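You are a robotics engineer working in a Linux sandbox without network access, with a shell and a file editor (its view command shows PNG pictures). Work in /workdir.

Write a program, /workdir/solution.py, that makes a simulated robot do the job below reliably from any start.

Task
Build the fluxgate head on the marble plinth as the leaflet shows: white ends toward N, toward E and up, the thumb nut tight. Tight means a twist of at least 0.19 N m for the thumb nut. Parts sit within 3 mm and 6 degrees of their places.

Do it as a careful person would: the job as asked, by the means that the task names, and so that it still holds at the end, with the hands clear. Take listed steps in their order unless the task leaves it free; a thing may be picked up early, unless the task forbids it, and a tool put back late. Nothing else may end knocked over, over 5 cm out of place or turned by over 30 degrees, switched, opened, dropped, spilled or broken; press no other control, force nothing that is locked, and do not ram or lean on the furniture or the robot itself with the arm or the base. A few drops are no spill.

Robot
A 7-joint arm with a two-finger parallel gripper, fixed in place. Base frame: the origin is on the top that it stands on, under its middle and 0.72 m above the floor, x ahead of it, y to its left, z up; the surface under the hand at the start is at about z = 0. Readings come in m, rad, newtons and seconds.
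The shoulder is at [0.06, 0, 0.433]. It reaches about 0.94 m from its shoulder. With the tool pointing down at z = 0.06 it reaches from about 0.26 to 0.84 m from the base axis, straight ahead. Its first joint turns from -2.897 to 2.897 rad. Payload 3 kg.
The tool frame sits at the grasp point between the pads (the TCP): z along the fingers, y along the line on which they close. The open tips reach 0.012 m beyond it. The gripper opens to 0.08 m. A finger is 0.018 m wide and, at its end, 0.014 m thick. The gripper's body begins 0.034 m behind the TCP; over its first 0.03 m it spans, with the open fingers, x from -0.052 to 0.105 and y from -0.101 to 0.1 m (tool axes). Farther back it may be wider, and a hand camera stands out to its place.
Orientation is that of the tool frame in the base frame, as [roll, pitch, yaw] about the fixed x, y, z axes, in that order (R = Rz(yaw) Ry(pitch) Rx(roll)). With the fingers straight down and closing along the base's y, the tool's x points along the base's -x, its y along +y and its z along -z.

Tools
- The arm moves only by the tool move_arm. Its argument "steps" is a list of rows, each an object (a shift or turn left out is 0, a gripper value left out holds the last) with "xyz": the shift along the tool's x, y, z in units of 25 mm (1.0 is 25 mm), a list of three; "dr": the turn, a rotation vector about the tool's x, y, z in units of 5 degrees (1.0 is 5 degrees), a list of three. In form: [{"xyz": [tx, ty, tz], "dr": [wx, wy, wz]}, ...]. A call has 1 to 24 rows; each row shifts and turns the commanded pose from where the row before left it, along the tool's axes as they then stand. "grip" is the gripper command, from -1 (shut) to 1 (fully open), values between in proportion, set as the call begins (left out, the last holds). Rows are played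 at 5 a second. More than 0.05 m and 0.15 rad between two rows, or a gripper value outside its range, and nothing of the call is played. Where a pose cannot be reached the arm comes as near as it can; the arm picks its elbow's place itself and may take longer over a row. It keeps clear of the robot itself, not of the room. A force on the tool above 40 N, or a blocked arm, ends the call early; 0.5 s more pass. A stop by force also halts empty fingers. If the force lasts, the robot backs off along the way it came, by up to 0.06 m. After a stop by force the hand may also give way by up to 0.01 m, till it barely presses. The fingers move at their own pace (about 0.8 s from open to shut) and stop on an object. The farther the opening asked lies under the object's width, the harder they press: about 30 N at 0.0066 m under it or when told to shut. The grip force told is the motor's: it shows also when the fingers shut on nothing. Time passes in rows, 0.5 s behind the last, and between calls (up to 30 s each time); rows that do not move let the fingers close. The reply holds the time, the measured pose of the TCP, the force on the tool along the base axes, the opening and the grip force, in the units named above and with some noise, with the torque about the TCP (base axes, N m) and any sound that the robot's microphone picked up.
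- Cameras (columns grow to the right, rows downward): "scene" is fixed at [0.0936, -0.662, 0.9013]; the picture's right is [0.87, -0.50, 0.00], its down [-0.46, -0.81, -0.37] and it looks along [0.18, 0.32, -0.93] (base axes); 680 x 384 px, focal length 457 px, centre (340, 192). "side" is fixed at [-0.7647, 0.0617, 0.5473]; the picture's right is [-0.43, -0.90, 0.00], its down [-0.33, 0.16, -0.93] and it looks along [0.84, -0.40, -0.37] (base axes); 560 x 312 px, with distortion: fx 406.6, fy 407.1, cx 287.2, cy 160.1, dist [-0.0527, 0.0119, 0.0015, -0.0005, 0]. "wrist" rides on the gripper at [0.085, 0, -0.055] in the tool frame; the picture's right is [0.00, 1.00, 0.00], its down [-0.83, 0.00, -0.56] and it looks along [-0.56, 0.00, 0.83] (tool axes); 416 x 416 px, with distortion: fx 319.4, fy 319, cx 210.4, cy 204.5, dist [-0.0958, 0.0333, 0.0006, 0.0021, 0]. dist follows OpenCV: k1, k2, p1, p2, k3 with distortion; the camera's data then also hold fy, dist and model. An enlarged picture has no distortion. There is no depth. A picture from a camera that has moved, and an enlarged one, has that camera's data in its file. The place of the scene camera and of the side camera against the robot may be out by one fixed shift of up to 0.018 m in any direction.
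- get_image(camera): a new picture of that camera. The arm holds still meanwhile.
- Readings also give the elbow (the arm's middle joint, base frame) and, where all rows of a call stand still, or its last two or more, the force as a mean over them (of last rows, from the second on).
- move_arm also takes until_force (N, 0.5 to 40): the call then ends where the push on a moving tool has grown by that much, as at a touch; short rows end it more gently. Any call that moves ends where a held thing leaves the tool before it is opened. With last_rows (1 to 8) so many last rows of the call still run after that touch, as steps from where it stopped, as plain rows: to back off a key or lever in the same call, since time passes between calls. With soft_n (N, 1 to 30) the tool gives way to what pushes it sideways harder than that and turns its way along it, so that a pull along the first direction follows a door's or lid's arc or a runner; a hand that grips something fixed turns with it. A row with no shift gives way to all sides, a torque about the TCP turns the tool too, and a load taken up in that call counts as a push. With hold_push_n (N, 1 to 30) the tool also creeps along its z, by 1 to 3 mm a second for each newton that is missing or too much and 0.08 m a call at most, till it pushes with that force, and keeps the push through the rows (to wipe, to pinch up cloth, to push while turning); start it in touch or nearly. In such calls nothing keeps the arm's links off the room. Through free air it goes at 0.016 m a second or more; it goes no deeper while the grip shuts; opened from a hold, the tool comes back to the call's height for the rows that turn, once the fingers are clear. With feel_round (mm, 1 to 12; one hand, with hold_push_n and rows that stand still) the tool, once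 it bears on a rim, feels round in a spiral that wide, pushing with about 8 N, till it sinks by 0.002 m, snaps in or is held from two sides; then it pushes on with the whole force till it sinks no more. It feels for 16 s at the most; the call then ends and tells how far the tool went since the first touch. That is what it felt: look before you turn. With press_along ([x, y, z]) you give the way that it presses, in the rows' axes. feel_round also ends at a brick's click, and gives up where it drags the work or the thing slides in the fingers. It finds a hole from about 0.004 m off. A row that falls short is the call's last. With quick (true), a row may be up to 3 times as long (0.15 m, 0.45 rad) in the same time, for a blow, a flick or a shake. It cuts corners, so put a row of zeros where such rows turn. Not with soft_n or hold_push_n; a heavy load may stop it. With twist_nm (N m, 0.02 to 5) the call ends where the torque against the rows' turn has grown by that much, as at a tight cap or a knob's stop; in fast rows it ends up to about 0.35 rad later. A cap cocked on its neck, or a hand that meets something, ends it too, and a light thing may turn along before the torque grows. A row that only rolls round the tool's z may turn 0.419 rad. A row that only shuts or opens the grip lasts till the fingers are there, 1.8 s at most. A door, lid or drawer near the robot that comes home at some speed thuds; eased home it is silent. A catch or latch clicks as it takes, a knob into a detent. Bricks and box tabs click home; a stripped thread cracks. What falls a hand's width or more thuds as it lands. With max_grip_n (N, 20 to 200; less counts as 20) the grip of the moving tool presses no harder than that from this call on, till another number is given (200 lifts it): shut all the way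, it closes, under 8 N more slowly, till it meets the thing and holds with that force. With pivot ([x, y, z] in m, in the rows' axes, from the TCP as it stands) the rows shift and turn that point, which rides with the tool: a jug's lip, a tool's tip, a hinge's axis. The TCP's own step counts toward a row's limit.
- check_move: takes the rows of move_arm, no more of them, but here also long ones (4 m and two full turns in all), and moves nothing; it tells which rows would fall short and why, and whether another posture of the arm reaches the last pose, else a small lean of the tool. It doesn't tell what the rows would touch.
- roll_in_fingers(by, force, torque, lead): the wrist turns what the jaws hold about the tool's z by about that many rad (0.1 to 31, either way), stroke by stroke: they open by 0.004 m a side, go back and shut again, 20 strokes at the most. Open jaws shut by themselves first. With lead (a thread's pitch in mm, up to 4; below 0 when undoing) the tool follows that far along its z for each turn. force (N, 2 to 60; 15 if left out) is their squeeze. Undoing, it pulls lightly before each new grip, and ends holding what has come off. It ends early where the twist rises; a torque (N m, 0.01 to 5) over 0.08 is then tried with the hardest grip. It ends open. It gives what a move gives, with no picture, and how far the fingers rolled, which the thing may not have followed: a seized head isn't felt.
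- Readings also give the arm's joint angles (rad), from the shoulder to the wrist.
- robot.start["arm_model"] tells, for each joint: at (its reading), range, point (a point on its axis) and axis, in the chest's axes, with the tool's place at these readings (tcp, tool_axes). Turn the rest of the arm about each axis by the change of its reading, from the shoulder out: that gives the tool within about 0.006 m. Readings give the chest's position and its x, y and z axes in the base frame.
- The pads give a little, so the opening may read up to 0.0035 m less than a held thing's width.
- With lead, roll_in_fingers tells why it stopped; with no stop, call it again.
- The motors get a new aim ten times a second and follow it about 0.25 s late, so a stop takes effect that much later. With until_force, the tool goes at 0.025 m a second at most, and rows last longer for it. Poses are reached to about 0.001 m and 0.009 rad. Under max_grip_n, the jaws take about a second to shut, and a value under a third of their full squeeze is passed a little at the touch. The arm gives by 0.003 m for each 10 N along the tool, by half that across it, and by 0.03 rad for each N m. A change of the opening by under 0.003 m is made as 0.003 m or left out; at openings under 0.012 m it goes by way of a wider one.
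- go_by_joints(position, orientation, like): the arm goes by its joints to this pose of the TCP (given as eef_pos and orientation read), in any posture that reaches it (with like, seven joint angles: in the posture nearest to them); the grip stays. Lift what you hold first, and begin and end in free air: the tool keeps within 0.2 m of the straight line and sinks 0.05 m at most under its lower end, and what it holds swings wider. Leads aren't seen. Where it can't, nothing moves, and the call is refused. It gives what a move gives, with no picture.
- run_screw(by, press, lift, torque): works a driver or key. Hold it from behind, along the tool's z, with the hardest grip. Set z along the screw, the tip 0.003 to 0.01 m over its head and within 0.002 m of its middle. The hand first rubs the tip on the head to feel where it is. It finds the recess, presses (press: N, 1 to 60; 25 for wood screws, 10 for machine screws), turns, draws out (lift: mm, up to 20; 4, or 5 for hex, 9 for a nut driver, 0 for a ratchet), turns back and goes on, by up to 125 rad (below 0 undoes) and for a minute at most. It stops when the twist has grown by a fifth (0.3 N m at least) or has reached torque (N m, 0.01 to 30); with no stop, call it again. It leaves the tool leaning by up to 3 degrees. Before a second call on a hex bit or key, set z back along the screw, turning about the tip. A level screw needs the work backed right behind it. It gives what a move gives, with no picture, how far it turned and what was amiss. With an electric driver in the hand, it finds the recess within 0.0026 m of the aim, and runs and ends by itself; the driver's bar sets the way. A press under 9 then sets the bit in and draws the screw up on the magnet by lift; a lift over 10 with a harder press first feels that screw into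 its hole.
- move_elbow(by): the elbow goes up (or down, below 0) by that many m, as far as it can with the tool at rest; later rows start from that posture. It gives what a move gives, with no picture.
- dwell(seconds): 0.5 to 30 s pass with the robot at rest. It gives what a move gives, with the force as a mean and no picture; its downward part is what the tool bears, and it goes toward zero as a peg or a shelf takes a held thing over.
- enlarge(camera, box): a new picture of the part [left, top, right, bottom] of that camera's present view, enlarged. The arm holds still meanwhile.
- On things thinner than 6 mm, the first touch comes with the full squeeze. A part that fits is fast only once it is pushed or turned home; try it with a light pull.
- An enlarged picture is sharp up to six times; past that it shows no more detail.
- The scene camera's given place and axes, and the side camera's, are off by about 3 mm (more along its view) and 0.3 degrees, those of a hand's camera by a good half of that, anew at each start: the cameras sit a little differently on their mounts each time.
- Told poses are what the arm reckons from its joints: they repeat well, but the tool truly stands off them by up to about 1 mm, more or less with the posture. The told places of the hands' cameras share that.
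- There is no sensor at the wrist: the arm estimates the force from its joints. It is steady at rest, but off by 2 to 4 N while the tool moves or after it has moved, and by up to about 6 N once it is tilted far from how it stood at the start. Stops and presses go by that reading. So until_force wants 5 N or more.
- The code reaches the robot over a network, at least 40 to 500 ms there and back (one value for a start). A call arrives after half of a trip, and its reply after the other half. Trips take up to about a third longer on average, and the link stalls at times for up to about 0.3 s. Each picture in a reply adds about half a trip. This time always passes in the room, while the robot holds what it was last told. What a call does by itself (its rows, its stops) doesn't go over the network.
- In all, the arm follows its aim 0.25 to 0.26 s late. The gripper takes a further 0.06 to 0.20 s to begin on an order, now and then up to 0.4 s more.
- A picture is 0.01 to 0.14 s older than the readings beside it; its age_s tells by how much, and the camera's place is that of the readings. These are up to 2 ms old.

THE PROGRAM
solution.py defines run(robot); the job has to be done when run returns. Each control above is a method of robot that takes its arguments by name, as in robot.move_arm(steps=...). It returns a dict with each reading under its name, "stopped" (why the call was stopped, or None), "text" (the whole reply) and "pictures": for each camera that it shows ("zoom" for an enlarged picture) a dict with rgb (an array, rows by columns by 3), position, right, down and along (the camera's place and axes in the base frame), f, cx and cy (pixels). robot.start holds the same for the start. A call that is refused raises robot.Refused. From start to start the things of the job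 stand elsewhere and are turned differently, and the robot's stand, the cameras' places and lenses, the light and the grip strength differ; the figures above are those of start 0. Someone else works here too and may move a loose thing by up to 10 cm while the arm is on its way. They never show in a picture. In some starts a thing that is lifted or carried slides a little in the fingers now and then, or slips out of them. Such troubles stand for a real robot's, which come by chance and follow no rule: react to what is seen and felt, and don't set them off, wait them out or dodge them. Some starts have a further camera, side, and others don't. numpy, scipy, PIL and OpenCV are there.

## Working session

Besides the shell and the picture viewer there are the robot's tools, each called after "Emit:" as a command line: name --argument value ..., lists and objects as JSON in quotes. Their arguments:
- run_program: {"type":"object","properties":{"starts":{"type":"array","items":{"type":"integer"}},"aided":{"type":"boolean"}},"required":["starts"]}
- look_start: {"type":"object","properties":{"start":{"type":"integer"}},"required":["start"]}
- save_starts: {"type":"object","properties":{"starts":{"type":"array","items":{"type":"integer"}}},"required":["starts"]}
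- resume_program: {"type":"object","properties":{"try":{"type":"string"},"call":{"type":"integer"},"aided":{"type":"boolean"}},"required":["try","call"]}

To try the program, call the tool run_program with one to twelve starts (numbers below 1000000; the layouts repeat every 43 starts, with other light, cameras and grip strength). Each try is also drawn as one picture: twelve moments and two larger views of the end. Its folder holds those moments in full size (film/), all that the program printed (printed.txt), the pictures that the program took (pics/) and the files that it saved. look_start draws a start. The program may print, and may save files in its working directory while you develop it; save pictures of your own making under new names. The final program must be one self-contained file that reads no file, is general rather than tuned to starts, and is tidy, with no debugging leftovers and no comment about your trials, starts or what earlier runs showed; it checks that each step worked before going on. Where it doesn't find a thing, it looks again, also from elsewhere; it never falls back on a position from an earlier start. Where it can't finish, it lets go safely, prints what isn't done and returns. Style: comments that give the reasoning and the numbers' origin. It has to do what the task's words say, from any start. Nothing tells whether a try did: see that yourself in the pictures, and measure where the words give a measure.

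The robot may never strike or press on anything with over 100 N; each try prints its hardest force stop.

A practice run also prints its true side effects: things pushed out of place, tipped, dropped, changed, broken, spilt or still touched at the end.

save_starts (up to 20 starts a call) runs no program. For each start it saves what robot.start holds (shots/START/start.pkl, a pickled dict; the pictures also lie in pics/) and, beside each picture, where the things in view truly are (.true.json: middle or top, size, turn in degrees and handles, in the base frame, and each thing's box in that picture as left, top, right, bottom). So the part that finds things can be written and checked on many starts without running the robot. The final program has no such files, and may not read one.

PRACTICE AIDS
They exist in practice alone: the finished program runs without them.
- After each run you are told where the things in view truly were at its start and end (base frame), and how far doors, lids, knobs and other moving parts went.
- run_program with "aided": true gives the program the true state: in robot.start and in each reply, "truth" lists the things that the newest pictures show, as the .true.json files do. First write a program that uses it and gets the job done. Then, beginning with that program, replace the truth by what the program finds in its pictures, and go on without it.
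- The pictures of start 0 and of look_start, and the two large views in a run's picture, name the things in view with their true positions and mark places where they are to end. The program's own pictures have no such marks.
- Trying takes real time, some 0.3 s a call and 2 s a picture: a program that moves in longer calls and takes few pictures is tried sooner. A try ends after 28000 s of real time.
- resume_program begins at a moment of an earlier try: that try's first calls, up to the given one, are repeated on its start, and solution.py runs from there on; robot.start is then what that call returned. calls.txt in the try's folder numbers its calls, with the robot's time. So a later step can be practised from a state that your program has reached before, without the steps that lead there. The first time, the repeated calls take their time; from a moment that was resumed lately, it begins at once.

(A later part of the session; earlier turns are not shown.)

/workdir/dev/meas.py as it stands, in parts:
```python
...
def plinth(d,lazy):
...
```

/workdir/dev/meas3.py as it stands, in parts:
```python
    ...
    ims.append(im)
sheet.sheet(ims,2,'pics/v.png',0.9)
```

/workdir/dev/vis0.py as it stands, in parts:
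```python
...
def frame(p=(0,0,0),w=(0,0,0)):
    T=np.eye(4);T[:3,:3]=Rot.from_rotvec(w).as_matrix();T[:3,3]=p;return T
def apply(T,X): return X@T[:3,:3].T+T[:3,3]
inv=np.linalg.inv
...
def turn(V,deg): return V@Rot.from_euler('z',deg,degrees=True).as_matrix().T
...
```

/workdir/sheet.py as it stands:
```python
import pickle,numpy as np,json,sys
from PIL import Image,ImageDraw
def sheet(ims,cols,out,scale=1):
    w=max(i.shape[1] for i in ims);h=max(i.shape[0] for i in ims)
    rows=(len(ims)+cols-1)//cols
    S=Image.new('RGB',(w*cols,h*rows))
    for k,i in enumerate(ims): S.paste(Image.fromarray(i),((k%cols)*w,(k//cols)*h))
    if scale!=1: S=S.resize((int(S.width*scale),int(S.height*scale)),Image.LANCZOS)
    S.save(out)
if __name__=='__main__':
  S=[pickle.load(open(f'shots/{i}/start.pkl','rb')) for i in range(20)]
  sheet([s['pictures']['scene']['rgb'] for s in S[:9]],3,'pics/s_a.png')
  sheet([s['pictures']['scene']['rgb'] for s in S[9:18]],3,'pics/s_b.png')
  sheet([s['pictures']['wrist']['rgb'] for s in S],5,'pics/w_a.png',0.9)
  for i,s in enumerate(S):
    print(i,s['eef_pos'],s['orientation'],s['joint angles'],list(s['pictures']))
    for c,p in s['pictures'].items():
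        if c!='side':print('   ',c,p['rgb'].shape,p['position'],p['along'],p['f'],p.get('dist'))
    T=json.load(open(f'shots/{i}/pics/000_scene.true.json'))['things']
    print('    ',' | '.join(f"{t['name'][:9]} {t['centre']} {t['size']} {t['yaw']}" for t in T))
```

```bash
cd /workdir; d=$(ls -d runs/* | tail -1); cut -c1-150 $d/printed.txt | sed 's/None t//' | head -75; ls $d/pics
```

```text
gbj [-0.2  0.1  0. ] [ 0.11 -0.02 -0.2 ]  2.5 [-0.9, -0.8, -1.0] [-0.572, 0.065, 0.038, 2.744, -0.002, 0.335, -0.878]
t: 2.5
eef_pos: [0.3998, -0.1999, 0.2]
orientation: [3.14, 0.001, -2.796]
contact_force: [-0.9, -0.8, -1.0]
ft_torque: [-0.09, -0.28, -0.04]
grip_width: 0.08
finger_force: 0.0
joint angles: [-0.572, 0.065, 0.038, 2.744, -0.002, 0.335, -0.878]
elbow: [0.1482, -0.0528, 0.743]
chest position: [-0.0001, 0.0002, 0.4331]
chest axes: [[1.0, 0.0001, 0.0], [-0.0001, 1.0, 0.0], [0.0, 0.0, 1.0]]
dwell [-0.2 -0.1  0.2] [ 0.11 -0.02 -0.14]  3.6 [-0.9, -0.9, -1.2] [-0.574, 0.065, 0.04, 2.744, 0.0, 0.335, -0.881]
[0. 0. 0.] [-0.2  0.   0.2] [ 0.11 -0.02 -0.14]  4.3 [-0.9, -1.0, -1.0] [-0.574, 0.065, 0.04, 2.744, 0.0, 0.335, -0.881]
      dw [-0.2  0.   0.2]
[ 0.  0. 20.] [-0.2 -0.2 -0.5] [ 0.11 -0.02 -0.2 ]  6.1 [-0.4, -0.9, 0.4] [-0.571, 0.136, 0.037, 2.735, -0.009, 0.271, -0.874]
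      dw [-0.5 -0.1 -0.4]
[0. 0. 0.] [-0.5 -0.1 -0.4] [ 0.11 -0.02 -0.14]  7.9 [-0.4, -1.3, 0.1] [-0.572, 0.136, 0.037, 2.737, -0.007, 0.271, -0.874]
      dw [-0.5 -0.1 -0.4]
[ 0.  0. 10.] [-0.3 -0.2  0.4] [ 0.11 -0.02 -0.14]  9.7 [0.4, -0.1, 1.0] [-0.571, 0.169, 0.033, 2.731, -0.012, 0.243, -0.873]
      dw [-0.4 -0.2  0.5]
[0. 0. 5.] [-0.2  0.   0. ] [ 0.21  0.02 -0.14]  11.5 [-1.0, -0.4, 0.3] [-0.569, 0.188, 0.031, 2.728, -0.014, 0.227, -0.871]
      dw [-0.2 -0.1  0.2]
[0. 0. 2.] [-0.2 -0.2  0.1] [ 0.11 -0.02 -0.14]  13.3 [-0.8, -0.7, 0.5] [-0.569, 0.195, 0.031, 2.726, -0.016, 0.22, -0.871]
      dw [-0.3 -0.2  0.1]
[0. 0. 2.] [-0.3 -0.2  0.2] [ 0.11 -0.02 -0.14]  15.1 [-0.4, -1.1, 0.2] [-0.567, 0.202, 0.03, 2.724, -0.016, 0.215, -0.869]
      dw [-0.3 -0.2  0.2]
[0.5 0.  0. ] [ 0.1 -0.   0.2] [ 0.11 -0.02 -0.14]  16.9 [-0.3, -1.0, 0.1] [-0.569, 0.202, 0.03, 2.726, -0.016, 0.215, -0.869]
      dw [ 0.1 -0.   0.2]
[0.5 0.  0. ] [0.5 0.1 0.2] [ 0.11 -0.02 -0.14]  18.7 [-0.3, -1.1, 0.1] [-0.569, 0.202, 0.03, 2.724, -0.016, 0.215, -0.869]
      dw [0.5 0.1 0.2]
[0.5 0.  0. ] [-0.1 -0.4  0. ] [ 0.11 -0.02 -0.2 ]  20.5 [0.5, -1.0, -0.9] [-0.571, 0.201, 0.03, 2.728, -0.016, 0.213, -0.873]
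      dw [ 0.  -0.4  0. ]
[-0.5  0.   0. ] [-0.5 -0.6  0. ] [ 0.11 -0.02 -0.14]  22.3 [0.4, -1.1, -0.9] [-0.571, 0.201, 0.03, 2.728, -0.016, 0.213, -0.873]
      dw [-0.5 -0.6  0. ]
[-0.5  0.   0. ] [0.3 0.2 0. ] [ 0.11 -0.02 -0.14]  24.1 [0.2, -1.5, -0.9] [-0.567, 0.202, 0.03, 2.724, -0.016, 0.215, -0.869]
      dw [0.3 0.1 0. ]
[0.  0.5 0. ] [ 0.4 -0.4  0. ] [ 0.11 -0.02 -0.14]  25.9 [0.1, -1.6, -0.8] [-0.567, 0.202, 0.03, 2.724, -0.016, 0.215, -0.869]
      dw [ 0.3 -0.4  0. ]
[0.  0.5 0. ] [0.2 0.2 0.1] [ 0.11 -0.02 -0.14]  27.7 [0.4, -1.5, -1.2] [-0.565, 0.201, 0.03, 2.728, -0.016, 0.213, -0.867]
      dw [-0.1 -0.2  0.2]
[ 0.  -0.5  0. ] [-0.3  0.3  0.1] [ 0.11 -0.02 -0.14]  29.5 [0.6, -1.6, -1.0] [-0.567, 0.201, 0.03, 2.728, -0.016, 0.213, -0.869]
      dw [-0.3  0.3  0.2]
[ 0. -1.  0.] [-0.  -0.2  0.1] [ 0.11 -0.02 -0.2 ]  31.3 [0.0, -0.6, -1.2] [-0.569, 0.204, 0.03, 2.724, -0.016, 0.215, -0.871]
      dw [-0.  -0.2  0.1]
[ 0.  0. 10.] [-0.6  0.3 -0.5] [ 0.11 -0.02 -0.14]  33.1 [-0.3, -0.2, -1.0] [-0.565, 0.241, 0.026, 2.719, -0.019, 0.183, -0.867]
      dw [-0.6  0.3 -0.4]
[  0.   0. -40.] [-0.5  0.  -0.8] [ 0.11 -0.02 -0.14]  34.9 [-0.1, -0.8, -0.7] [-0.574, 0.098, 0.038, 2.742, -0.002, 0.302, -0.88]
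      dw [-0.2 -0.4 -0.5]
[30.  0.  0.] [-0.6 -0.2  0.3] [ 0.14 -0.13 -0.14]  36.7 [0.1, -0.5, -0.4] [-0.611, 0.058, 0.014, 2.8, 0.012, 0.283, -0.955]
      dw [-0.3  0.   0.2]
[ 0.  0. 10.] [-0.   0.   0.5] [ 0.11 -0.02 -0.14]  38.5 [-0.7, -0.3, 0.8] [-0.607, 0.096, 0.012, 2.793, 0.005, 0.253, -0.948]
      dw [-0.3  0.2  0.3]
[ 0. 30.  0.] [-0.2 -0.5  0.6] [ 0.04 -0.05 -0.14]  40.3 [1.2, -2.2, -2.3] [-0.578, 0.051, 0.03, 2.868, 0.0, 0.222, -0.895]
      dw [-0.   0.1  0.4]
[ 0.  0. 10.] [ 0.4  0.2 -0.3] [ 0.11 -0.02 -0.14]  42.1 [-2.0, -0.9, -0.2] [-0.576, 0.094, 0.028, 2.859, 0.0, 0.188, -0.894]
      dw [ 0.3  0.2 -0.2]
[-30.   0.   0.] [ 0.4 -0.   0. ] [ 0.09  0.03 -0.2 ]  43.9 [-1.0, -0.8, -1.5] [-0.527, 0.129, 0.04, 2.8, -0.017, 0.216, -0.815]
      dw [-0.   0.1 -0.1]
[ 0.  0. 10.] [ 0.1 -0.   0. ] [ 0.11 -0.02 -0.14]  45.7 [-1.7, -1.3, -0.8] [-0.527, 0.166, 0.038, 2.794, -0.019, 0.182, -0.817]
      dw [-0.   0.1 -0.1]
[  0. -30.   0.] [-0.8 -0.1 -0.1] [ 0.34  0.   -0.08]  47.5 [0.3, 0.6, -1.4] [-0.571, 0.202, 0.031, 2.724, -0.01, 0.216, -0.876]
      dw [-0.6  0.   0.1]
[ 0.  0. 10.] [-0.4  0.   0.4] [ 0.12 -0.08 -0.08]  49.2 [0.6, -1.2, -1.3] [-0.565, 0.237, 0.024, 2.719, -0.017, 0.185, -0.869]
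      dw [-0.6  0.1  0.4]
slow [-0.1 -0.3  0.3] [ 0.12 -0.08 -0.08]  52.2 [0.4, -1.9, 0.0] [-0.562, 0.276, 0.023, 2.709, -0.021, 0.157, -0.867]
slow [-0.  -0.2  0.1] [ 0.12 -0.08 -0.08]  54.2 [0.3, -0.9, -0.5] [-0.56, 0.312, 0.019, 2.702, -0.023, 0.129, -0.866]
slow [-0.3 -0.3 -0.2] [ 0.12 -0.08 -0.08]  56.1 [-1.1, -0.4, 0.7] [-0.557, 0.349, 0.016, 2.691, -0.026, 0.101, -0.864]
gbj [0.2 0.5 0.5] [-0.32 -0.15 -0.13]  60.0 [-0.1, -0.8, -2.1] [-1.403, 0.379, 1.445, 2.775, 2.229, -0.489, -0.511]
000_scene.json
000_scene.png
000_side.json
000_side.png
000_wrist.json
000_wrist.png
070_zoom.json
070_zoom.png
071_zoom.json
071_zoom.png
```

View /workdir/runs/007_start4/pics/071_zoom.png

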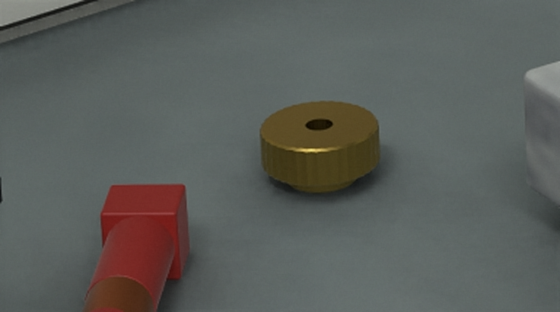

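```bash
cd /workdir; cat > dev/leaf.py <<'E'
import sys,pickle,json; sys.path[:0]=['dev','.']
from vis0 import *
for i in range(20):
    T={}
    for c in ('scene','wrist','side'):
        for t in json.load(open(f'shots/{i}/pics/000_{c}.true.json'))['things']: T[(t['name'],tuple(t['centre']))]=t
    L=[t for t in T.values() if t['name']=='leaflet']
    if L:
        F=inv(frame([*L[0]['centre'][:2],0],[0,0,np.radians(L[0]['yaw'])]))
        print(i,'base',apply(F,np.zeros(3))[:2].round(2),' '.join(t['name'].split()[-1][:3]+str(apply(F,np.array(t['centre']))[:2].round(2)) for t in T.values() if t['name'] not in('leaflet','sensor block','strap rest')))
E
python3 dev/leaf.py
```

```text
1 base [-0.67 -0.43] pli[-0.03 -0.4 ] sen[-0.06 -0.24] sen[-0.17 -0.4 ] sen[ 0.02 -0.2 ] str[ 0.13 -0.22] nut[ 0.14 -0.35]
2 base [-0.35 -0.18] pli[ 0.05 -0.28] sen[-0.18 -0.3 ] sen[ 0.04 -0.42] sen[ 0.22 -0.23] str[ 0.3  -0.19] nut[ 0.16 -0.13]
6 base [-0.48 -0.25] pli[-0.01 -0.29] sen[-0.15 -0.43] sen[-0.21 -0.28] sen[ 0.12 -0.15] str[ 0.18 -0.4 ] nut[ 0.1  -0.22]
8 base [-0.49 -0.21] pli[-0.09 -0.27] sen[-0.22 -0.47] sen[-0.29 -0.44] sen[ 0.08 -0.3 ] str[ 0.17 -0.33] nut[ 0.14 -0.23]
10 base [-0.4  -0.21] pli[ 0.  -0.3] sen[-0.18 -0.19] sen[-0.14 -0.35] sen[ 0.15 -0.21] str[ 0.26 -0.18] nut[ 0.16 -0.32]
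11 base [-0.53 -0.36] pli[ 0.04 -0.23] sen[-0.03 -0.41] sen[-0.17 -0.37] sen[ 0.24 -0.32] str[ 0.29 -0.19] nut[ 0.1  -0.45]
12 base [-0.46 -0.35] pli[ 0.08 -0.23] sen[-0.08 -0.21] sen[-0.1  -0.41] sen[ 0.25 -0.26] str[ 0.33 -0.34] nut[ 0.37 -0.19]
13 base [-0.4  -0.27] pli[ 0.1  -0.34] sen[ 0.1  -0.14] sen[-0.1  -0.43] sen[ 0.25 -0.29] str[ 0.33 -0.19] nut[ 0.34 -0.31]
15 base [-0.47 -0.46] pli[-0.01 -0.41] sen[ 0.03 -0.26] sen[-0.15 -0.18] sen[ 0.13 -0.27] str[ 0.27 -0.22] nut[-0.02 -0.2 ]
17 base [-0.44 -0.21] pli[-0.08 -0.28] sen[-0.28 -0.4 ] sen[-0.11 -0.43] sen[ 0.1  -0.31] str[ 0.11 -0.21] nut[ 0.08 -0.39]
19 base [-0.36 -0.17] pli[ 0.08 -0.23] sen[ 0.06 -0.48] sen[ 0.01 -0.42] sen[ 0.23 -0.26] str[ 0.33 -0.24] nut[ 0.29 -0.35]
```

```bash
cd /workdir; mkdir -p src; cat > src/a_shapes.py <<'E'
"""Builds the fluxgate head on its marble plinth.

The leaflet's order is kept: red sensor (white end to N), green sensor (white
end to E), blue sensor (white end up), clamp strap, thumb nut.

Every thing has a small solid model. The scene camera tells roughly where a
thing is; the hand's camera then fits the model's outline to a few tenths of a
millimetre. A held part and its seat are measured in the same pictures just
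before it goes in, so errors of the camera's mount, of the arm's joints and of
the grip drop out. The same models keep the hand and the arm off the room.

Poses are 4x4 matrices in the base frame. Lengths are in m, but for the
models' own measures, which are in mm.
"""
import itertools

import cv2
import numpy as np
from numpy.linalg import inv, norm
from scipy.optimize import least_squares
from scipy.spatial import ConvexHull
from scipy.spatial.transform import Rotation

MM = 1e-3
DEG = np.pi / 180
UP = np.array([0.0, 0.0, 1.0])


class Setback(Exception):
    """A step did not work; the part can be tried again."""


# ---------------------------------------------------------------- poses

def frame(shift=(0, 0, 0), turn=(0, 0, 0)):
    pose = np.eye(4)
    pose[:3, :3] = Rotation.from_rotvec(turn).as_matrix()
    pose[:3, 3] = shift
    return pose


def flat(x, y, yaw, z=0.0):
    return frame((x, y, z), (0, 0, yaw))


def apply(pose, points):
    return np.asarray(points, float) @ pose[:3, :3].T + pose[:3, 3]


def turn_of(pose):
    return Rotation.from_matrix(pose[:3, :3]).as_rotvec()


def yaw_of(pose):
    return np.arctan2(pose[1, 0], pose[0, 0])


def raised(pose, height):
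    return frame(height * UP) @ pose


def backed(pose, distance):
    """The tool drawn back along its own z."""
    return pose @ frame(-distance * UP)


def angle(a, b):
    return np.arccos(np.clip(a @ b / (norm(a) * norm(b)), -1, 1))


def pointing_down(yaw, pitch=0.0, roll=0.0):
    """Fingers down, tool x at the yaw. Pitch > 0 lifts the camera's side."""
    return (flat(0, 0, yaw) @ frame(turn=(np.pi, 0, 0))
            @ frame(turn=(0, pitch, 0)) @ frame(turn=(roll, 0, 0)))


# ---------------------------------------------------------------- models

# Each paint's colour as a multiple of the table's grey.
PAINTS = {
    'table': (1.0, 1.0, 1.0), 'marble': (1.3, 1.22, 1.22), 'white': (1.6, 1.5, 1.5),
    'red': (1.3, 0.3, 0.28), 'green': (0.3, 0.85, 0.45), 'blue': (0.3, 0.55, 1.25),
    'copper': (0.9, 0.4, 0.15), 'brown': (0.55, 0.35, 0.28), 'brass': (1.05, 0.8, 0.28),
    'wood': (1.15, 0.8, 0.45), 'black': (0.38, 0.36, 0.38), 'dark': (0.15, 0.12, 0.1),
    'robot': (0.5, 0.5, 0.5)}
PAINT = {name: index for index, name in enumerate(PAINTS)}
COLOURS = np.array(list(PAINTS.values()))


def box(xs, ys, zs):
    return np.array(list(itertools.product(xs, ys, zs)), float)


def ring(radius, z, count=40, x=0.0, y=0.0):
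    a = np.arange(count) * 2 * np.pi / count
    return np.c_[x + radius * np.cos(a), y + radius * np.sin(a), np.full(count, z)]


def lathe(*profile, x=0.0, y=0.0):
    """The corners of a round body about a vertical axis, from (radius, z) pairs."""
    return np.vstack([ring(r, z, x=x, y=y) for r, z in profile])


def quarters(points, count):
    return apply(flat(0, 0, count * np.pi / 2), points)


class Solid:
    """The convex hull of some corners, in one paint."""

    def __init__(self, corners, paint):
        self.corners = np.asarray(corners, float) * MM
        self.paint = PAINT[paint]
        hull = ConvexHull(self.corners)
        facets = hull.equations
        self.planes = facets[np.unique(facets.round(6), axis=0, return_index=True)[1]]
        edges = np.array([(tri[k - 1], tri[k - 2], i, j)
                          for i, (tri, beside) in enumerate(zip(hull.simplices, hull.neighbors))
                          for k, j in enumerate(beside)
                          if j > i and facets[i, :3] @ facets[j, :3] < 0.99999])
        self.edges = self.corners[edges[:, :2]]
        self.edge_normals = facets[edges[:, 2:], :3]
        self.middle = self.corners.mean(0)
        self.radius = norm(self.corners - self.middle, axis=1).max()

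    def span(self, origin, rays):
        """How far along each ray it enters and leaves (inf, -inf for a miss)."""
        enter, leave = np.full(len(rays), np.inf), np.full(len(rays), -np.inf)
        to = self.middle - origin
        near = np.flatnonzero(to @ to - (rays @ to) ** 2 < self.radius ** 2)
        slope = rays[near] @ self.planes[:, :3].T
        slope[np.abs(slope) < 1e-12] = 1e-12
        t = -(self.planes[:, :3] @ origin + self.planes[:, 3]) / slope
        first = np.where(slope < 0, t, -np.inf).max(1)
        last = np.where(slope > 0, t, np.inf).min(1)
        hit = (first < last) & (first > 0)
        enter[near[hit]], leave[near[hit]] = first[hit], last[hit]
        return enter, leave


class Shape:
    """Solids less holes. Marks are groups of (look, points) that tell it in a picture."""

    def __init__(self, solids, holes=(), marks=()):
        self.solids = [Solid(*s) for s in solids]
        self.holes = [Solid(*h) for h in holes]
        self.marks = [(look, np.asarray(points, float) * MM) for look, points in marks]
        self.corners = np.vstack([s.corners for s in self.solids])
        self.middle = (self.corners.min(0) + self.corners.max(0)) / 2
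        self.radius = norm(self.corners - self.middle, axis=1).max()


def cast(things, origin, rays):
    """Depth and paint of what each ray meets first, among (shape, pose) pairs."""
    depth, paint = np.full(len(rays), np.inf), np.full(len(rays), PAINT['table'])
    for shape, pose in things:
        start, ways = apply(inv(pose), origin), rays @ pose[:3, :3]
        holes = [(hole.paint, *hole.span(start, ways)) for hole in shape.holes]
        for solid in shape.solids:
            enter, leave = solid.span(start, ways)
            seen = np.full(len(rays), solid.paint)
            for lining, first, last in holes * 2:       # twice: one hole may lead into another
                inside = (enter >= first - 1e-7) & (enter < last)
                enter[inside], seen[inside] = last[inside], lining
            hit = (enter < leave) & (enter < depth)
            depth[hit], paint[hit] = enter[hit], seen[hit]
    return depth, paint


def clearance(things, points, radii=0.0, cap=0.05):
    """A lower bound of the gap between balls at the points and the things."""
    radii = np.broadcast_to(radii, len(points))
    gap = cap
    for shape, pose in things:
        local = apply(inv(pose), points)
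        near = norm(local - shape.middle, axis=1) - radii < shape.radius + gap
        local, sizes = local[near], radii[near]
        for solid in shape.solids if len(local) else ():
            near = norm(local - solid.middle, axis=1) - sizes < solid.radius + gap
            if near.any():
                outside = (local[near] @ solid.planes[:, :3].T + solid.planes[:, 3]).max(1)
                gap = min(gap, (outside - sizes[near]).min())
    return gap


# All measures below come from outlines fitted to enlarged pictures from many sides.

def make_plinth():
    """Origin on the table under its middle, x toward E, y toward N."""
    solids = [(box((-77.5, 77.5), (-77.5, 77.5), (11, 40)), 'marble'),
              (lathe((13, 40), (13, 75.5), x=34, y=34), 'brown'),
              (lathe((7, 40), (7, 76.6), (6.4, 77.2), x=-34, y=-34), 'brass'),
              (lathe((2.9, 77.2), (2.9, 98), (2, 99), x=-34, y=-34), 'brass'),
              (box((-10, 10), (58, 76), (39, 40.2)), 'red'),
              (box((56, 76), (-9, 9), (39, 40.2)), 'green'),
              (box((50, 70), (51, 69), (39, 40.2)), 'blue')]
    cradles = []
    for k, floor in enumerate((61.2, 44.2, 61.2, 44.2)):
        top = floor + 8.8
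        wall = np.vstack([box((34.1, 52.4), (8.3, 12.4), (floor, top - 1.6)),
                          box((34.1, 52.4), (9.9, 12.4), (top,))])
        for corners in (box((34.1, 52.4), (-12.4, 12.4), (40, floor)), wall, wall * (1, -1, 1),
                        box((48.4, 52.4), (-12.4, 12.4), (floor, top))):
            solids.append((quarters(corners, k), 'brown'))
        cradles.append(('brown', quarters(box((39, 48), (-8, 0, 8), (floor + 3,)), k)))
    label = box((-7, 7), (-7, 0, 7), (40,))
    marks = [('brown', ring(9, 70, 8, 34, 34))] + cradles + [
        ('brass', box((-34,), (-34,), (50, 60, 70, 77))),
        ('label red', label + (0, 67, 0)), ('label green', label + (66, 0, 0)),
        ('label blue', label + (60, 60, 0)),
        ('grey', np.vstack([ring(5, 40, 4), box((-66, 66), (-66, -40), (40,)),
                            box((-66, -40), (40, 66), (40,))]))]
    return Shape(solids, marks=marks)


def make_bar(colour):
    """A red or green sensor. Origin in its middle, x toward the white end."""
    def tube(radius, start, end):
        return lathe((radius, start), (radius, end))[:, [2, 0, 1]]
    side = (-7.85, 7.85)
    return Shape([(box((34, 48), side, side), 'white'), (box((-48, -34), side, side), colour),
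                  (tube(7.05, 7, 34), colour), (tube(7.05, -34, -7), colour),
                  (tube(6.9, -7, 7), 'copper')],
                 marks=[('warm', box((-3, 0, 3), (-2, 2), (0,))),
                        (colour, box((14, 19, 24, 28), (-4, 0, 4), (0,))),
                        (colour, box((-14, -24, -34, -44), (-4, 0, 4), (0,))),
                        ('white', box((40, 44), (-3, 3), (2,))),
                        ('not ' + colour, box((-30, -15, 15, 30, 42), (-15, 15), (0,))),
                        ('not ' + colour, box((-58, 42), (-3, 3), (0,)))])


def make_rod():
    """The blue sensor. Origin in the middle of its foot, z toward the white end."""
    return Shape([(lathe((6.5, 0), (8, 1.5), (8, 19), (7.15, 19.8)), 'blue'),
                  (lathe((7.15, 19.8), (7.15, 34)), 'blue'), (lathe((6.95, 34), (6.95, 48)), 'copper'),
                  (lathe((7.15, 48), (7.15, 62)), 'blue'),
                  (lathe((8, 62), (8, 74.2), (6.2, 76)), 'white')],
                 marks=[('warm', np.vstack([ring(3, z, 4) for z in (39, 43)])),
                        ('blue', np.vstack([ring(4, z, 4) for z in (4, 12, 20, 28)])),
                        ('blue', np.vstack([ring(4, z, 4) for z in (53, 57)])),
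                        ('white', np.vstack([ring(3, z, 4) for z in (68, 72)])),
                        ('not blue', box((0,), (0,), (-12, 70)))])


HOLE = 48.1     # the strap's holes from its middle: half the way from stud to socket


def make_strap():
    """Origin on its underside between the holes, x toward the wide hole."""
    body = np.vstack([lathe((15, 0), (15, 9), x=HOLE), lathe((11, 0), (11, 9), x=-HOLE)])
    holes = [(lathe(*profile, x=x), 'black') for x, r in ((HOLE, 8.65), (-HOLE, 3.5))
             for profile in (((r + 1.1, 9.01), (r, 7.9)), ((r, 7.91), (r, 1.09)),
                             ((r, 1.1), (r + 1.1, -0.01)))]
    inside = np.array([(x, y * (9.5 + x / 24), 5) for x in range(-40, 40, 10) for y in (-1, 0, 1)])
    ends = np.vstack([ring(12, 5, 8, HOLE), ring(7, 5, 8, -HOLE)])
    beside = np.array([(x, y * (20.5 + x / 24), 5) for x in range(-50, 51, 20) for y in (-1, 1)])
    return Shape([(body, 'black')], holes,
                 marks=[('black', [(0, 0, 5)]), ('black', inside), ('black', ends), ('not black', beside),
                        ('not black', box((-67, 71), (-5, 5), (5,))), ('not black', ring(2, 5, 3, HOLE))])


def make_nut():
    """Origin on its axis at the collar's face."""
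    return Shape([(lathe((12.9, 4), (12.9, 12.5), (12.4, 13)), 'brass'), (lathe((8, 0), (8, 4)), 'brass')],
                 [(lathe((3.05, -0.01), (3.05, 13.01)), 'dark')],
                 marks=[('brass', [(7, 0, 10)]), ('brass', ring(8, 10, 12)), ('not warm', ring(20, 8, 12))])


PLINTH = make_plinth()
PARTS = {'red sensor': make_bar('red'), 'green sensor': make_bar('green'), 'blue sensor': make_rod(),
         'clamp strap': make_strap(), 'thumb nut': make_nut()}

# The blue sensor stands 5 mm over the table in a wooden block, the strap lies 14 mm up on a rest.
BLOCK = Shape([(lathe((22, 0), (22, 20)), 'wood')], [(lathe((9, 5), (9, 20.01)), 'dark')],
              marks=[('wood', [(16, 0, 18)]), ('wood', ring(17, 17, 12)), ('not warm', ring(31, 10, 12)),
                     ('white', ring(3, 77, 4))])
REST = Shape([(box((-38, 38), (-20, 20), (0, 4)), 'wood')]
             + [(box((x - 4.7, x + 4.7), (-19.5, 19.5), (4, 14)), 'wood') for x in (-30, 30)])

# The leaflet: an A3 board that leans back over its foot. Origin under its middle, y to its back.
LEAFLET = Shape([(np.vstack([box((-210, 210), (-97, 97), (0,)), box((-210, 210), (38, 45), (265,))]), 'white')])
# The wall runs along the table's back, no nearer than the leaflet's foot.
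WALL = Shape([(box((-1500, 1500), (110, 400), (0, 1500)), 'table')])
# The arm's plate, its foot and first link, and the post behind them.
STAND = Shape([(box((-190, 152), (-152, 152), (68, 102)), 'robot'), (lathe((115, 0), (115, 68)), 'robot'),
               (lathe((105, 102), (75, 240), x=50), 'robot'), (lathe((75, 240), (85, 450), x=60), 'robot'),
               (lathe((40, 102), (40, 1000), x=-160, y=110), 'robot')])
TABLE = Shape([(box((-2000, 2000), (-2000, 2000), (-300, 0)), 'table')])

# Where each part belongs, in the plinth's frame.
SEATS = {'red sensor': flat(0, 0, 90 * DEG, 0.0522), 'green sensor': flat(0, 0, 0, 0.0692),
         'blue sensor': flat(0.034, 0.034, 0, 0.044), 'clamp strap': flat(0, 0, 45 * DEG, 0.0772),
         'thumb nut': flat(-0.034, -0.034, 0, 0.0862)}

# The hand in the tool frame: the body with its narrower underside, the box on
# its back, the camera and its stalk.
HAND_BOXES = [((-24, 24), (-101, 101), (-46, -34)), ((-32, 32), (-103, 103), (-140, -46)),
              ((-52, -30), (-18, 18), (-80, -38)), ((76, 106), (-14, 14), (-82, -46)),
              ((30, 85), (-6, 6), (-105, -70))]
TIP = 0.012     # the fingertips beyond the TCP


def finger_boxes(opening):
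    """Both fingers: the 18 x 14 mm end with the pad, and the cranked shank."""
    half = opening / 2 / MM
    return [((-x, x), (side * (half + inner), side * (half + outer)), zs) for side in (-1, 1)
            for x, inner, outer, zs in ((9, 0, 14, (-8, 12)), (10.5, 6, 26, (-34, -8)))]


def skin(boxes, step):
    """Points on the boxes' faces, at most a step (mm) apart."""
    points = []
    for spans in boxes:
        grid = box(*[np.linspace(a, b, int(np.ceil(abs(b - a) / step)) + 1) for a, b in spans])
        points.append(grid[np.isclose(grid[:, :, None], np.array(spans)).any((1, 2))])
    return np.vstack(points) * MM


HAND_SKIN = np.vstack([skin(HAND_BOXES[:1], 6), skin(HAND_BOXES[1:], 12)])
E
cat > src/b_vision.py <<'E'


# ---------------------------------------------------------------- pictures

class View:
    """A picture without distortion, and its camera. The mount corrects the told place."""

    def __init__(self, picture, mount=np.eye(4)):
        axes = np.c_[picture['right'], picture['down'], picture['along']]
        self.told = frame(picture['position'], Rotation.from_matrix(axes).as_rotvec())
        self.pose = self.told @ mount
        self.f = picture['f']
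        self.centre = np.array([picture['cx'], picture['cy']]) - 0.5     # pixels counted at their middles
        self.image = cv2.GaussianBlur(picture['rgb'].astype(np.float32), (0, 0), 0.8)
        self.size = np.array(self.image.shape[1::-1])
        self.looks = {}

    @property
    def eye(self):
        return self.pose[:3, 3]

    def project(self, points, pose=None):
        local = apply(inv(self.pose if pose is None else pose), points)
        return local[..., :2] / np.maximum(local[..., 2:], 1e-3) * self.f + self.centre

    def rays(self, pixels):
        rays = np.c_[(pixels - self.centre) / self.f, np.ones(len(pixels))] @ self.pose[:3, :3].T
        return rays / norm(rays, axis=1, keepdims=True)

    def shows(self, pixels, border=0):
        return ((pixels >= border) & (pixels <= self.size - 1 - border)).all(-1)

    def read(self, image, pixels):
        """An image's values at an (n, m, 2) array of pixels."""
        pixels = pixels.astype(np.float32)
        return np.concatenate([cv2.remap(image, pixels[i:i + 30000], None, cv2.INTER_LINEAR,
                                         borderMode=cv2.BORDER_REPLICATE)
                               for i in range(0, len(pixels), 30000)])

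    def look(self, name):
        """How much each pixel looks like a paint or a kind of paint, from 0 to 1."""
        if not self.looks:
            self.looks = self._sort_pixels()
        if name.startswith('not '):
            return 1 - self.looks[name[4:]]
        if name.startswith('label '):       # half of a label is its white letter, and a cradle may hide it
            return 0.3 + 0.7 * self.looks[name[6:]]
        return self.looks[name]

    def _sort_pixels(self):
        # Logarithms turn exposure and colour cast into offsets. The cast is taken
        # from the greyish pixels, the light from each pixel's wide neighbourhood.
        logs = np.log(self.image + 6)
        light = logs.mean(2)
        tint = (logs[..., 0] - logs[..., 1] / 2 - logs[..., 2] / 2) + 0.866j * (logs[..., 1] - logs[..., 2])
        grey = tint[(np.abs(tint) < 0.3) & (light >= np.median(light))]
        if len(grey):
            tint = tint - np.median(grey.real) - 1j * np.median(grey.imag)
        window = min(0.13 * self.f / max(self.eye[2], 0.05), self.size.min() * 0.8)
        small = cv2.resize((light * 40).astype(np.uint8), None, fx=0.25, fy=0.25, interpolation=cv2.INTER_AREA)
        light = light - cv2.resize(cv2.medianBlur(small, int(window / 8) * 2 + 1), tuple(self.size)) / 40

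        def ramp(values, low, high):
            return np.clip((values - low) / (high - low), 0, 1)

        def hue(degrees, spread, strong):
            off = np.angle(tint * np.exp(-1j * degrees * DEG)) / DEG
            return ramp(np.abs(off), 2 * spread, spread) * ramp(np.abs(tint), strong * 0.4, strong)

        grey = ramp(np.abs(tint), 0.4, 0.2)
        looks = {'red': hue(0, 9, 0.6), 'green': hue(140, 25, 0.35), 'blue': hue(218, 25, 0.4),
                 'brass': hue(44, 9, 0.55), 'wood': hue(33, 10, 0.45), 'warm': hue(30, 22, 0.45),
                 'brown': hue(16, 14, 0.35) * ramp(light, -0.1, -0.45), 'grey': grey * ramp(light, -0.6, -0.3),
                 'white': grey * ramp(light, -0.1, 0.25), 'black': grey * ramp(light, -0.25, -0.6),
                 'light': light}
        return {name: image.astype(np.float32) for name, image in looks.items()}


def likeness(view, shape, poses):
    """How well the marks match at each pose: the geometric mean over their groups."""
    total = np.zeros(len(poses))
    for look, points in shape.marks:
        pixels = view.project(np.einsum('nij,mj->nmi', poses[:, :3, :3], points) + poses[:, None, :3, 3])
        values = np.where(view.shows(pixels), view.read(view.look(look), pixels), 0.3)
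        total += np.log(0.05 + 0.95 * values.mean(1))
    return np.exp(total / len(shape.marks))


def search(view, shape, lie, around, reach, others=(), turns=48):
    """The likeliest places of a shape, lying as the pose 'lie' does, within reach of a point.

    Its first mark is put on every spot of that look which the others neither hide
    nor take up. Gives (likeness, pose) pairs, the best first.
    """
    look, points = shape.marks[0]
    anchor = apply(lie, points[0])
    steps = np.arange(-reach, reach, 0.003)
    spots = box(around[0] + steps, around[1] + steps, (anchor[2],))
    pixels = view.project(spots)
    values = view.read(view.look(look), pixels[:, None])[:, 0] * view.shows(pixels)
    spots, pixels, values = (a[values > 0.3] for a in (spots, pixels, values))
    free = cast(others, view.eye, view.rays(pixels))[0] > norm(spots - view.eye, axis=1) - 0.004
    spots = spots[free][np.argsort(-values[free])[:20000]]
    if not len(spots):
        return []
    scores, poses = np.zeros(len(spots)), np.zeros((len(spots), 4, 4))
    for yaw in np.arange(turns) * 2 * np.pi / turns:
        trial = np.tile(flat(0, 0, yaw) @ lie, (len(spots), 1, 1))
        trial[:, :3, 3] += spots - apply(flat(0, 0, yaw), anchor)
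        score = likeness(view, shape, trial)
        better = score > scores
        scores[better], poses[better] = score[better], trial[better]
    found = []
    while len(found) < 4 and scores.max() > 0.2:
        best = scores.argmax()
        found.append((scores[best], poses[best]))
        scores[norm(spots - spots[best], axis=1) < 0.03] = 0
    return found


def outline(view, shape, pose, others):
    """Points of the shape where the picture should show one paint against another.

    Gives them in the shape's frame, with their pixels, the edges' normals there
    and the step in colour along these normals.
    """
    eye = apply(inv(pose), view.eye)
    edges = np.vstack([s.edges for s in shape.solids + shape.holes])
    normals = np.vstack([s.edge_normals for s in shape.solids + shape.holes])
    facing = np.einsum('nj,nkj->nk', eye - edges[:, 0], normals) > 0
    sharp = (normals[:, 0] * normals[:, 1]).sum(1) < 0.9
    edges = edges[(facing[:, 0] != facing[:, 1]) | sharp]
    ends = view.project(apply(pose, edges))
    along = ends[:, 1] - ends[:, 0]
    run = np.r_[0, np.cumsum(np.clip(norm(along, axis=1), 1e-6, 1500))]
    stations = np.arange(2, run[-1], 4.0)               # a point every 4 pixels
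    edge = np.searchsorted(run, stations) - 1
    share = ((stations - run[edge]) / np.diff(run)[edge])[:, None]
    points = edges[edge, 0] * (1 - share) + edges[edge, 1] * share
    pixels = view.project(apply(pose, points))
    inside = view.shows(pixels, 4)
    points, pixels, along = points[inside], pixels[inside], along[edge][inside]
    across = along[:, ::-1] * (-1, 1) / np.maximum(norm(along, axis=1, keepdims=True), 1e-9)
    probes = np.vstack([pixels + across * d for d in (-0.1, 0.1, -2, 2)])
    depth, paint = (a.reshape(4, -1) for a in cast([(shape, pose), *others], view.eye, view.rays(probes)))
    keep = ((np.abs(depth[:2].min(0) - norm(points - eye, axis=1)) < 0.5 * MM) & (paint[0] != paint[1])
            & (paint[:2] == paint[2:]).all(0) & (paint != PAINT['robot']).all(0))
    return points[keep], pixels[keep], across[keep], (COLOURS[paint[1]] - COLOURS[paint[0]])[keep]


def find_edges(view, pixels, across, step, reach):
    """How far along its normal each edge truly lies (pixels), and how clear it is (0 to 1)."""
    offsets = np.arange(-reach - 1.0, reach + 2)
    line = pixels[:, None] + offsets[None, :, None] * across[:, None]
    sideways = (across[:, ::-1] * (1, -1))[:, None]
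    colours = sum(view.read(view.image, line + d * sideways) for d in (-1.5, 0, 1.5)) / 3
    step = step - 0.7 * step.mean(1, keepdims=True)     # shadows change the light, not the tint
    step /= norm(step, axis=1, keepdims=True)
    slope = np.einsum('nmc,nc->nm', colours[:, 2:] - colours[:, :-2], step) / 2
    offsets = offsets[1:-1]
    peak = np.clip((slope * (1 - 0.3 * (offsets / reach) ** 2)).argmax(1), 1, len(offsets) - 2)
    before, at, after = (slope[np.arange(len(peak)), peak + d] for d in (-1, 0, 1))
    good = (at >= before) & (at >= after) & (at > 0.8)
    offset = offsets[peak] + 0.5 * (before - after) / np.minimum(before - 2 * at + after, -1e-6)
    return np.where(good, offset, 0), np.where(good, np.minimum(at / 4, 1), 0)


ON_TABLE = (0.02, 0.02, 0.5 * MM, 1e-4, 1e-4, 0.3)      # how freely a fit may shift (m) and turn (rad)
MOUNT_PLAY = (2 * MM,) * 3 + (0.2 * DEG,) * 3           # the hand camera's, as the robot's data give it


def fit(views, shape, pose, others=(), play=ON_TABLE, axes=None, reaches=(4, 2.5, 1.5, 0.8), mount=None):
    """Moves a pose until the shape's outline lies on the pictures' edges.

    Edges are sought within each reach (mm) in turn. The play counts in the frame
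    'axes' (upright at the shape's middle if left out). With a mount, the camera's
    mount is fitted too. Gives the pose, the share of the outline that was found
    in place, and the mount.
    """
    axes = frame(apply(pose, shape.middle)) if axes is None else axes
    offset = inv(axes) @ pose
    scale = np.r_[play, MOUNT_PLAY if mount is not None else ()]

    def state(x):
        x = x * scale
        return axes @ frame(x[:3], x[3:6]) @ offset, None if mount is None else mount @ frame(x[6:9], x[9:])

    def misses(x):
        """Each point's distance from its edge, in mm at the thing."""
        moved, camera = state(x)
        return np.concatenate([
            ((view.project(apply(moved, points), None if camera is None else view.told @ camera) - edge)
             * across).sum(1) * grain for view, points, edge, across, grain in found])

    def cost(x):
        # Cauchy's loss: a wrong edge pulls little. Neighbouring points err together, hence the 0.5.
        miss = misses(x)
        return np.r_[np.sign(miss) * np.sqrt(np.log1p((miss / soft) ** 2)) * weights * 0.5, x]

    x = np.zeros(len(scale))
    for reach in reaches:
        moved, camera = state(x)
        found, weights = [], []
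        for view in views:
            if camera is not None:
                view.pose = view.told @ camera
            points, pixels, across, step = outline(view, shape, moved, others)
            if len(points):
                grain = norm(apply(moved, shape.middle) - view.eye) / view.f / MM
                off, clear = find_edges(view, pixels, across, step, max(3, round(reach / grain)))
                found.append((view, points, pixels + off[:, None] * across, across, grain))
                weights.append(clear)
        if sum(map(len, weights)) < 15:
            return pose, 0.0, mount
        weights, soft = np.concatenate(weights), max(reach / 4, 0.5 * found[0][4])
        x = least_squares(cost, x, max_nfev=15).x
    moved, camera = state(x)
    return moved, np.mean((np.abs(misses(x)) < 2 * soft) & (weights > 0)), camera
E
cat > dev/t_find.py <<'E'
import sys,pickle,json,time; sys.path[:0]=['dev','.']
exec(open('src/a_shapes.py').read()+open('src/b_vision.py').read())
def truth(i):
    T={}
    for c in ('scene','wrist','side'):
        try: L=json.load(open(f'shots/{i}/pics/000_{c}.true.json'))['things']
        except FileNotFoundError: continue
        for t in L: T.setdefault((t['name'],tuple(t['centre'])),t)
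    T=list(T.values()); out={}
    bars=[t for t in T if t['size'][0]==0.096]
    for t in T:
        F=flat(*t['centre'][:2],t['yaw']*DEG)
        if t['size'][0]==0.096: out['red sensor' if t is bars[0] else 'green sensor']=raised(F,.008)
        elif t['name']=='fluxgate sensor': out['block']=F
        elif t['name']=='clamp strap': out[t['name']]=raised(F,.014)@frame((-.002,0,0))
        else: out[t['name']]=F
    return out
if __name__=='__main__':
  for i in range(20):
    s=pickle.load(open(f'shots/{i}/start.pkl','rb')); v=View(s['pictures']['scene']); T=truth(i); t0=time.time(); line=f'{i:2d} '
    oth=[(STAND,np.eye(4))]+([(LEAFLET,T['leaflet'])] if 'leaflet' in T else [])
    for name,shape,lie,turns in [('marble plinth',PLINTH,np.eye(4),60),('red sensor',PARTS['red sensor'],frame(.008*UP),48),('green sensor',PARTS['green sensor'],frame(.008*UP),48),('block',BLOCK,np.eye(4),1),('clamp strap',PARTS['clamp strap'],frame(.014*UP),60),('thumb nut',PARTS['thumb nut'],np.eye(4),1)]:
        c=T['marble plinth'][:3,3]
        F=search(v,shape,lie,(0.2,0) if shape is PLINTH else c,0.8 if shape is PLINTH else 0.5,oth,turns)
        if shape is PLINTH: oth.append((PLINTH,T[name])); sh=F[0][1][:2,3]-c[:2] if F and norm(F[0][1][:2,3]-c[:2])<.04 else np.zeros(2)
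        e=[norm(p[:2,3]-sh-T[name][:2,3]) for _,p in F]
        k=int(np.argmin(e)) if F else None
        if k is None or e[k]>0.025: line+=f'| {name[:3]} MISS    {F[0][0] if F else 0:.2f}     '
        else:
            dy=(yaw_of(F[k][1])-yaw_of(T[name])+np.pi)%(2*np.pi)-np.pi
            line+=f'| {name[:3]} {F[k][0]:.2f}/{max([f[0] for j,f in enumerate(F) if j!=k]+[0]):.2f} {e[k]*1e3:2.0f} {dy/DEG if turns>1 else 0:4.0f} '
    print(line,f'{time.time()-t0:.1f}s')
E
python3 dev/t_find.py
```

```text
 0 | mar 0.90/0.37  0   -2 | red 1.00/0.71  2   -2 | gre 1.00/0.65  2    1 | blo 0.95/0.71  3    0 | cla 0.86/0.87 17   -9 | thu 1.00/1.00  1    0  4.8s
 1 | mar 0.87/0.38  0    2 | red 1.00/0.56  1    1 | gre 1.00/0.37  3   -2 | blo 0.95/0.59  3    0 | cla 0.85/0.80 10 -170 | thu 1.00/0.80  1    0  1.8s
 2 | mar 0.71/0.36  0    3 | red 0.99/0.49  1    3 | gre 0.98/0.37  1   -3 | blo 0.52/0.45 11    0 | cla 0.86/0.83  4 -167 | thu 0.99/0.74  1    0  2.4s
 3 | mar 0.82/0.36  0   -0 | red MISS    0.68     | gre MISS    0.49     | blo 0.96/0.74  3    0 | cla 0.85/0.85 19    6 | thu 1.00/0.99  2    0  3.2s
 4 | mar 0.89/0.34  0    1 | red 1.00/0.63  2   -4 | gre 0.99/0.59  2    4 | blo 0.65/0.71  6    0 | cla 0.83/0.85 15 -166 | thu 1.00/0.99  2    0  4.1s
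 5 | mar 0.85/0.38  0   -1 | red 0.62/0.64  7    0 | gre 1.00/0.48  4   -1 | blo 0.95/0.70  2    0 | cla 0.86/0.87 10   15 | thu 1.00/0.99  2    0  3.9s
 6 | mar 0.84/0.43  0   -1 | red 1.00/0.57  4   -1 | gre 1.00/0.37  4    2 | blo 0.96/0.51  1    0 | cla 0.83/0.88 18  167 | thu 1.00/0.87  1    0  1.7s
 7 | mar 0.73/0.34  0   -3 | red 1.00/0.67  1   -2 | gre 1.00/0.48  3   -0 | blo 0.95/0.75  3    0 | cla 0.88/0.87  4    2 | thu 1.00/0.99  0    0  3.7s
 8 | mar 0.76/0.47  0    3 | red 0.99/0.49  5    2 | gre 1.00/0.39  4   -0 | blo 0.95/0.55  2    0 | cla 0.90/0.82  4   -1 | thu 0.98/0.82  2    0  2.0s
 9 | mar 0.74/0.42  0    3 | red 1.00/0.64  3   -2 | gre 0.99/0.48  1   -2 | blo 0.94/0.74  2    0 | cla 0.85/0.86 21   10 | thu 1.00/0.98  1    0  4.5s
10 | mar 0.81/0.35  0   -2 | red 0.99/0.48  3   -3 | gre 0.99/0.37  3    3 | blo 0.87/0.55  4    0 | cla 0.85/0.82  5 -166 | thu 1.00/0.77  3    0  1.6s
11 | mar 0.74/0.42  0   -2 | red 0.99/0.47  3   -2 | gre 0.99/0.37  0   -1 | blo 0.93/0.56  1    0 | cla 0.85/0.86 11   12 | thu 0.99/0.75  2    0  3.2s
12 | mar MISS    0.20     | red 0.83/0.48 10   -0 | gre 0.99/0.37 14    0 | blo 0.88/0.42 15    0 | cla 0.87/0.86 16    4 | thu 0.99/0.70 12    0  3.2s
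13 | mar 0.86/0.41  0    2 | red 1.00/0.54  3   -4 | gre 1.00/0.37  1    1 | blo 0.95/0.52  6    0 | cla 0.87/0.85 11 -169 | thu 1.00/0.79  4    0  2.2s
14 | mar 0.82/0.48  0    3 | red 1.00/0.69  1    2 | gre 1.00/0.60  2    2 | blo 0.95/0.69  2    0 | cla 0.85/0.91 20   -3 | thu 1.00/1.00  0    0  5.1s
15 | mar 0.84/0.33  0   -2 | red 1.00/0.48  3    3 | gre 0.95/0.37  5   -4 | blo 0.94/0.53  5    0 | cla 0.84/0.87 14  171 | thu 1.00/0.73  3    0  2.0s
16 | mar 0.83/0.41  0    2 | red 1.00/0.67  1   -1 | gre 0.98/0.55  4    4 | blo 0.88/0.76  6    0 | cla 0.86/0.88  4 -168 | thu 1.00/1.00  1    0  4.6s
17 | mar 0.46/0.36  0   -1 | red 0.99/0.57  4   -3 | gre 1.00/0.37  1    0 | blo 0.95/0.77  1    0 | cla 0.85/0.88  9 -169 | thu 1.00/0.75  3    0  2.4s
18 | mar 0.64/0.26  0    3 | red 0.99/0.54  2   -3 | gre 1.00/0.42  4    1 | blo 0.96/0.69  1    0 | cla 0.87/0.86 17    7 | thu 1.00/0.89  1    0  3.6s
19 | mar 0.65/0.40  0   -3 | red 1.00/0.50  6    1 | gre 0.98/0.37  6   -3 | blo 0.87/0.50  2    0 | cla 0.85/0.86  6  170 | thu 1.00/0.77  6    0  2.3s
```

```bash
cd /workdir; cat > dev/t_look.py <<'E'
import sys; sys.path[:0]=['dev','.']
from t_find import *
import sheet
ims=[]
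for i in (0,9,14,15,12,2):
    s=pickle.load(open(f'shots/{i}/start.pkl','rb')); v=View(s['pictures']['scene']); T=truth(i)
    u=v.project(T['clamp strap'][:3,3]).astype(int); sl=np.s_[max(0,u[1]-45):u[1]+45,u[0]-45:u[0]+45]
    g=lambda a:np.repeat((np.clip(a,0,1)*255).astype(np.uint8)[...,None],3,2)
    for im in (s['pictures']['scene']['rgb'],g(v.look('black')),g(v.look('light')/2+.6)):
        ims.append(cv2.resize(im[sl],(270,270),interpolation=cv2.INTER_NEAREST))
sheet.sheet(ims,6,'pics/v.png',0.8)
E
python3 dev/t_look.py
```

```text
(no output)
```

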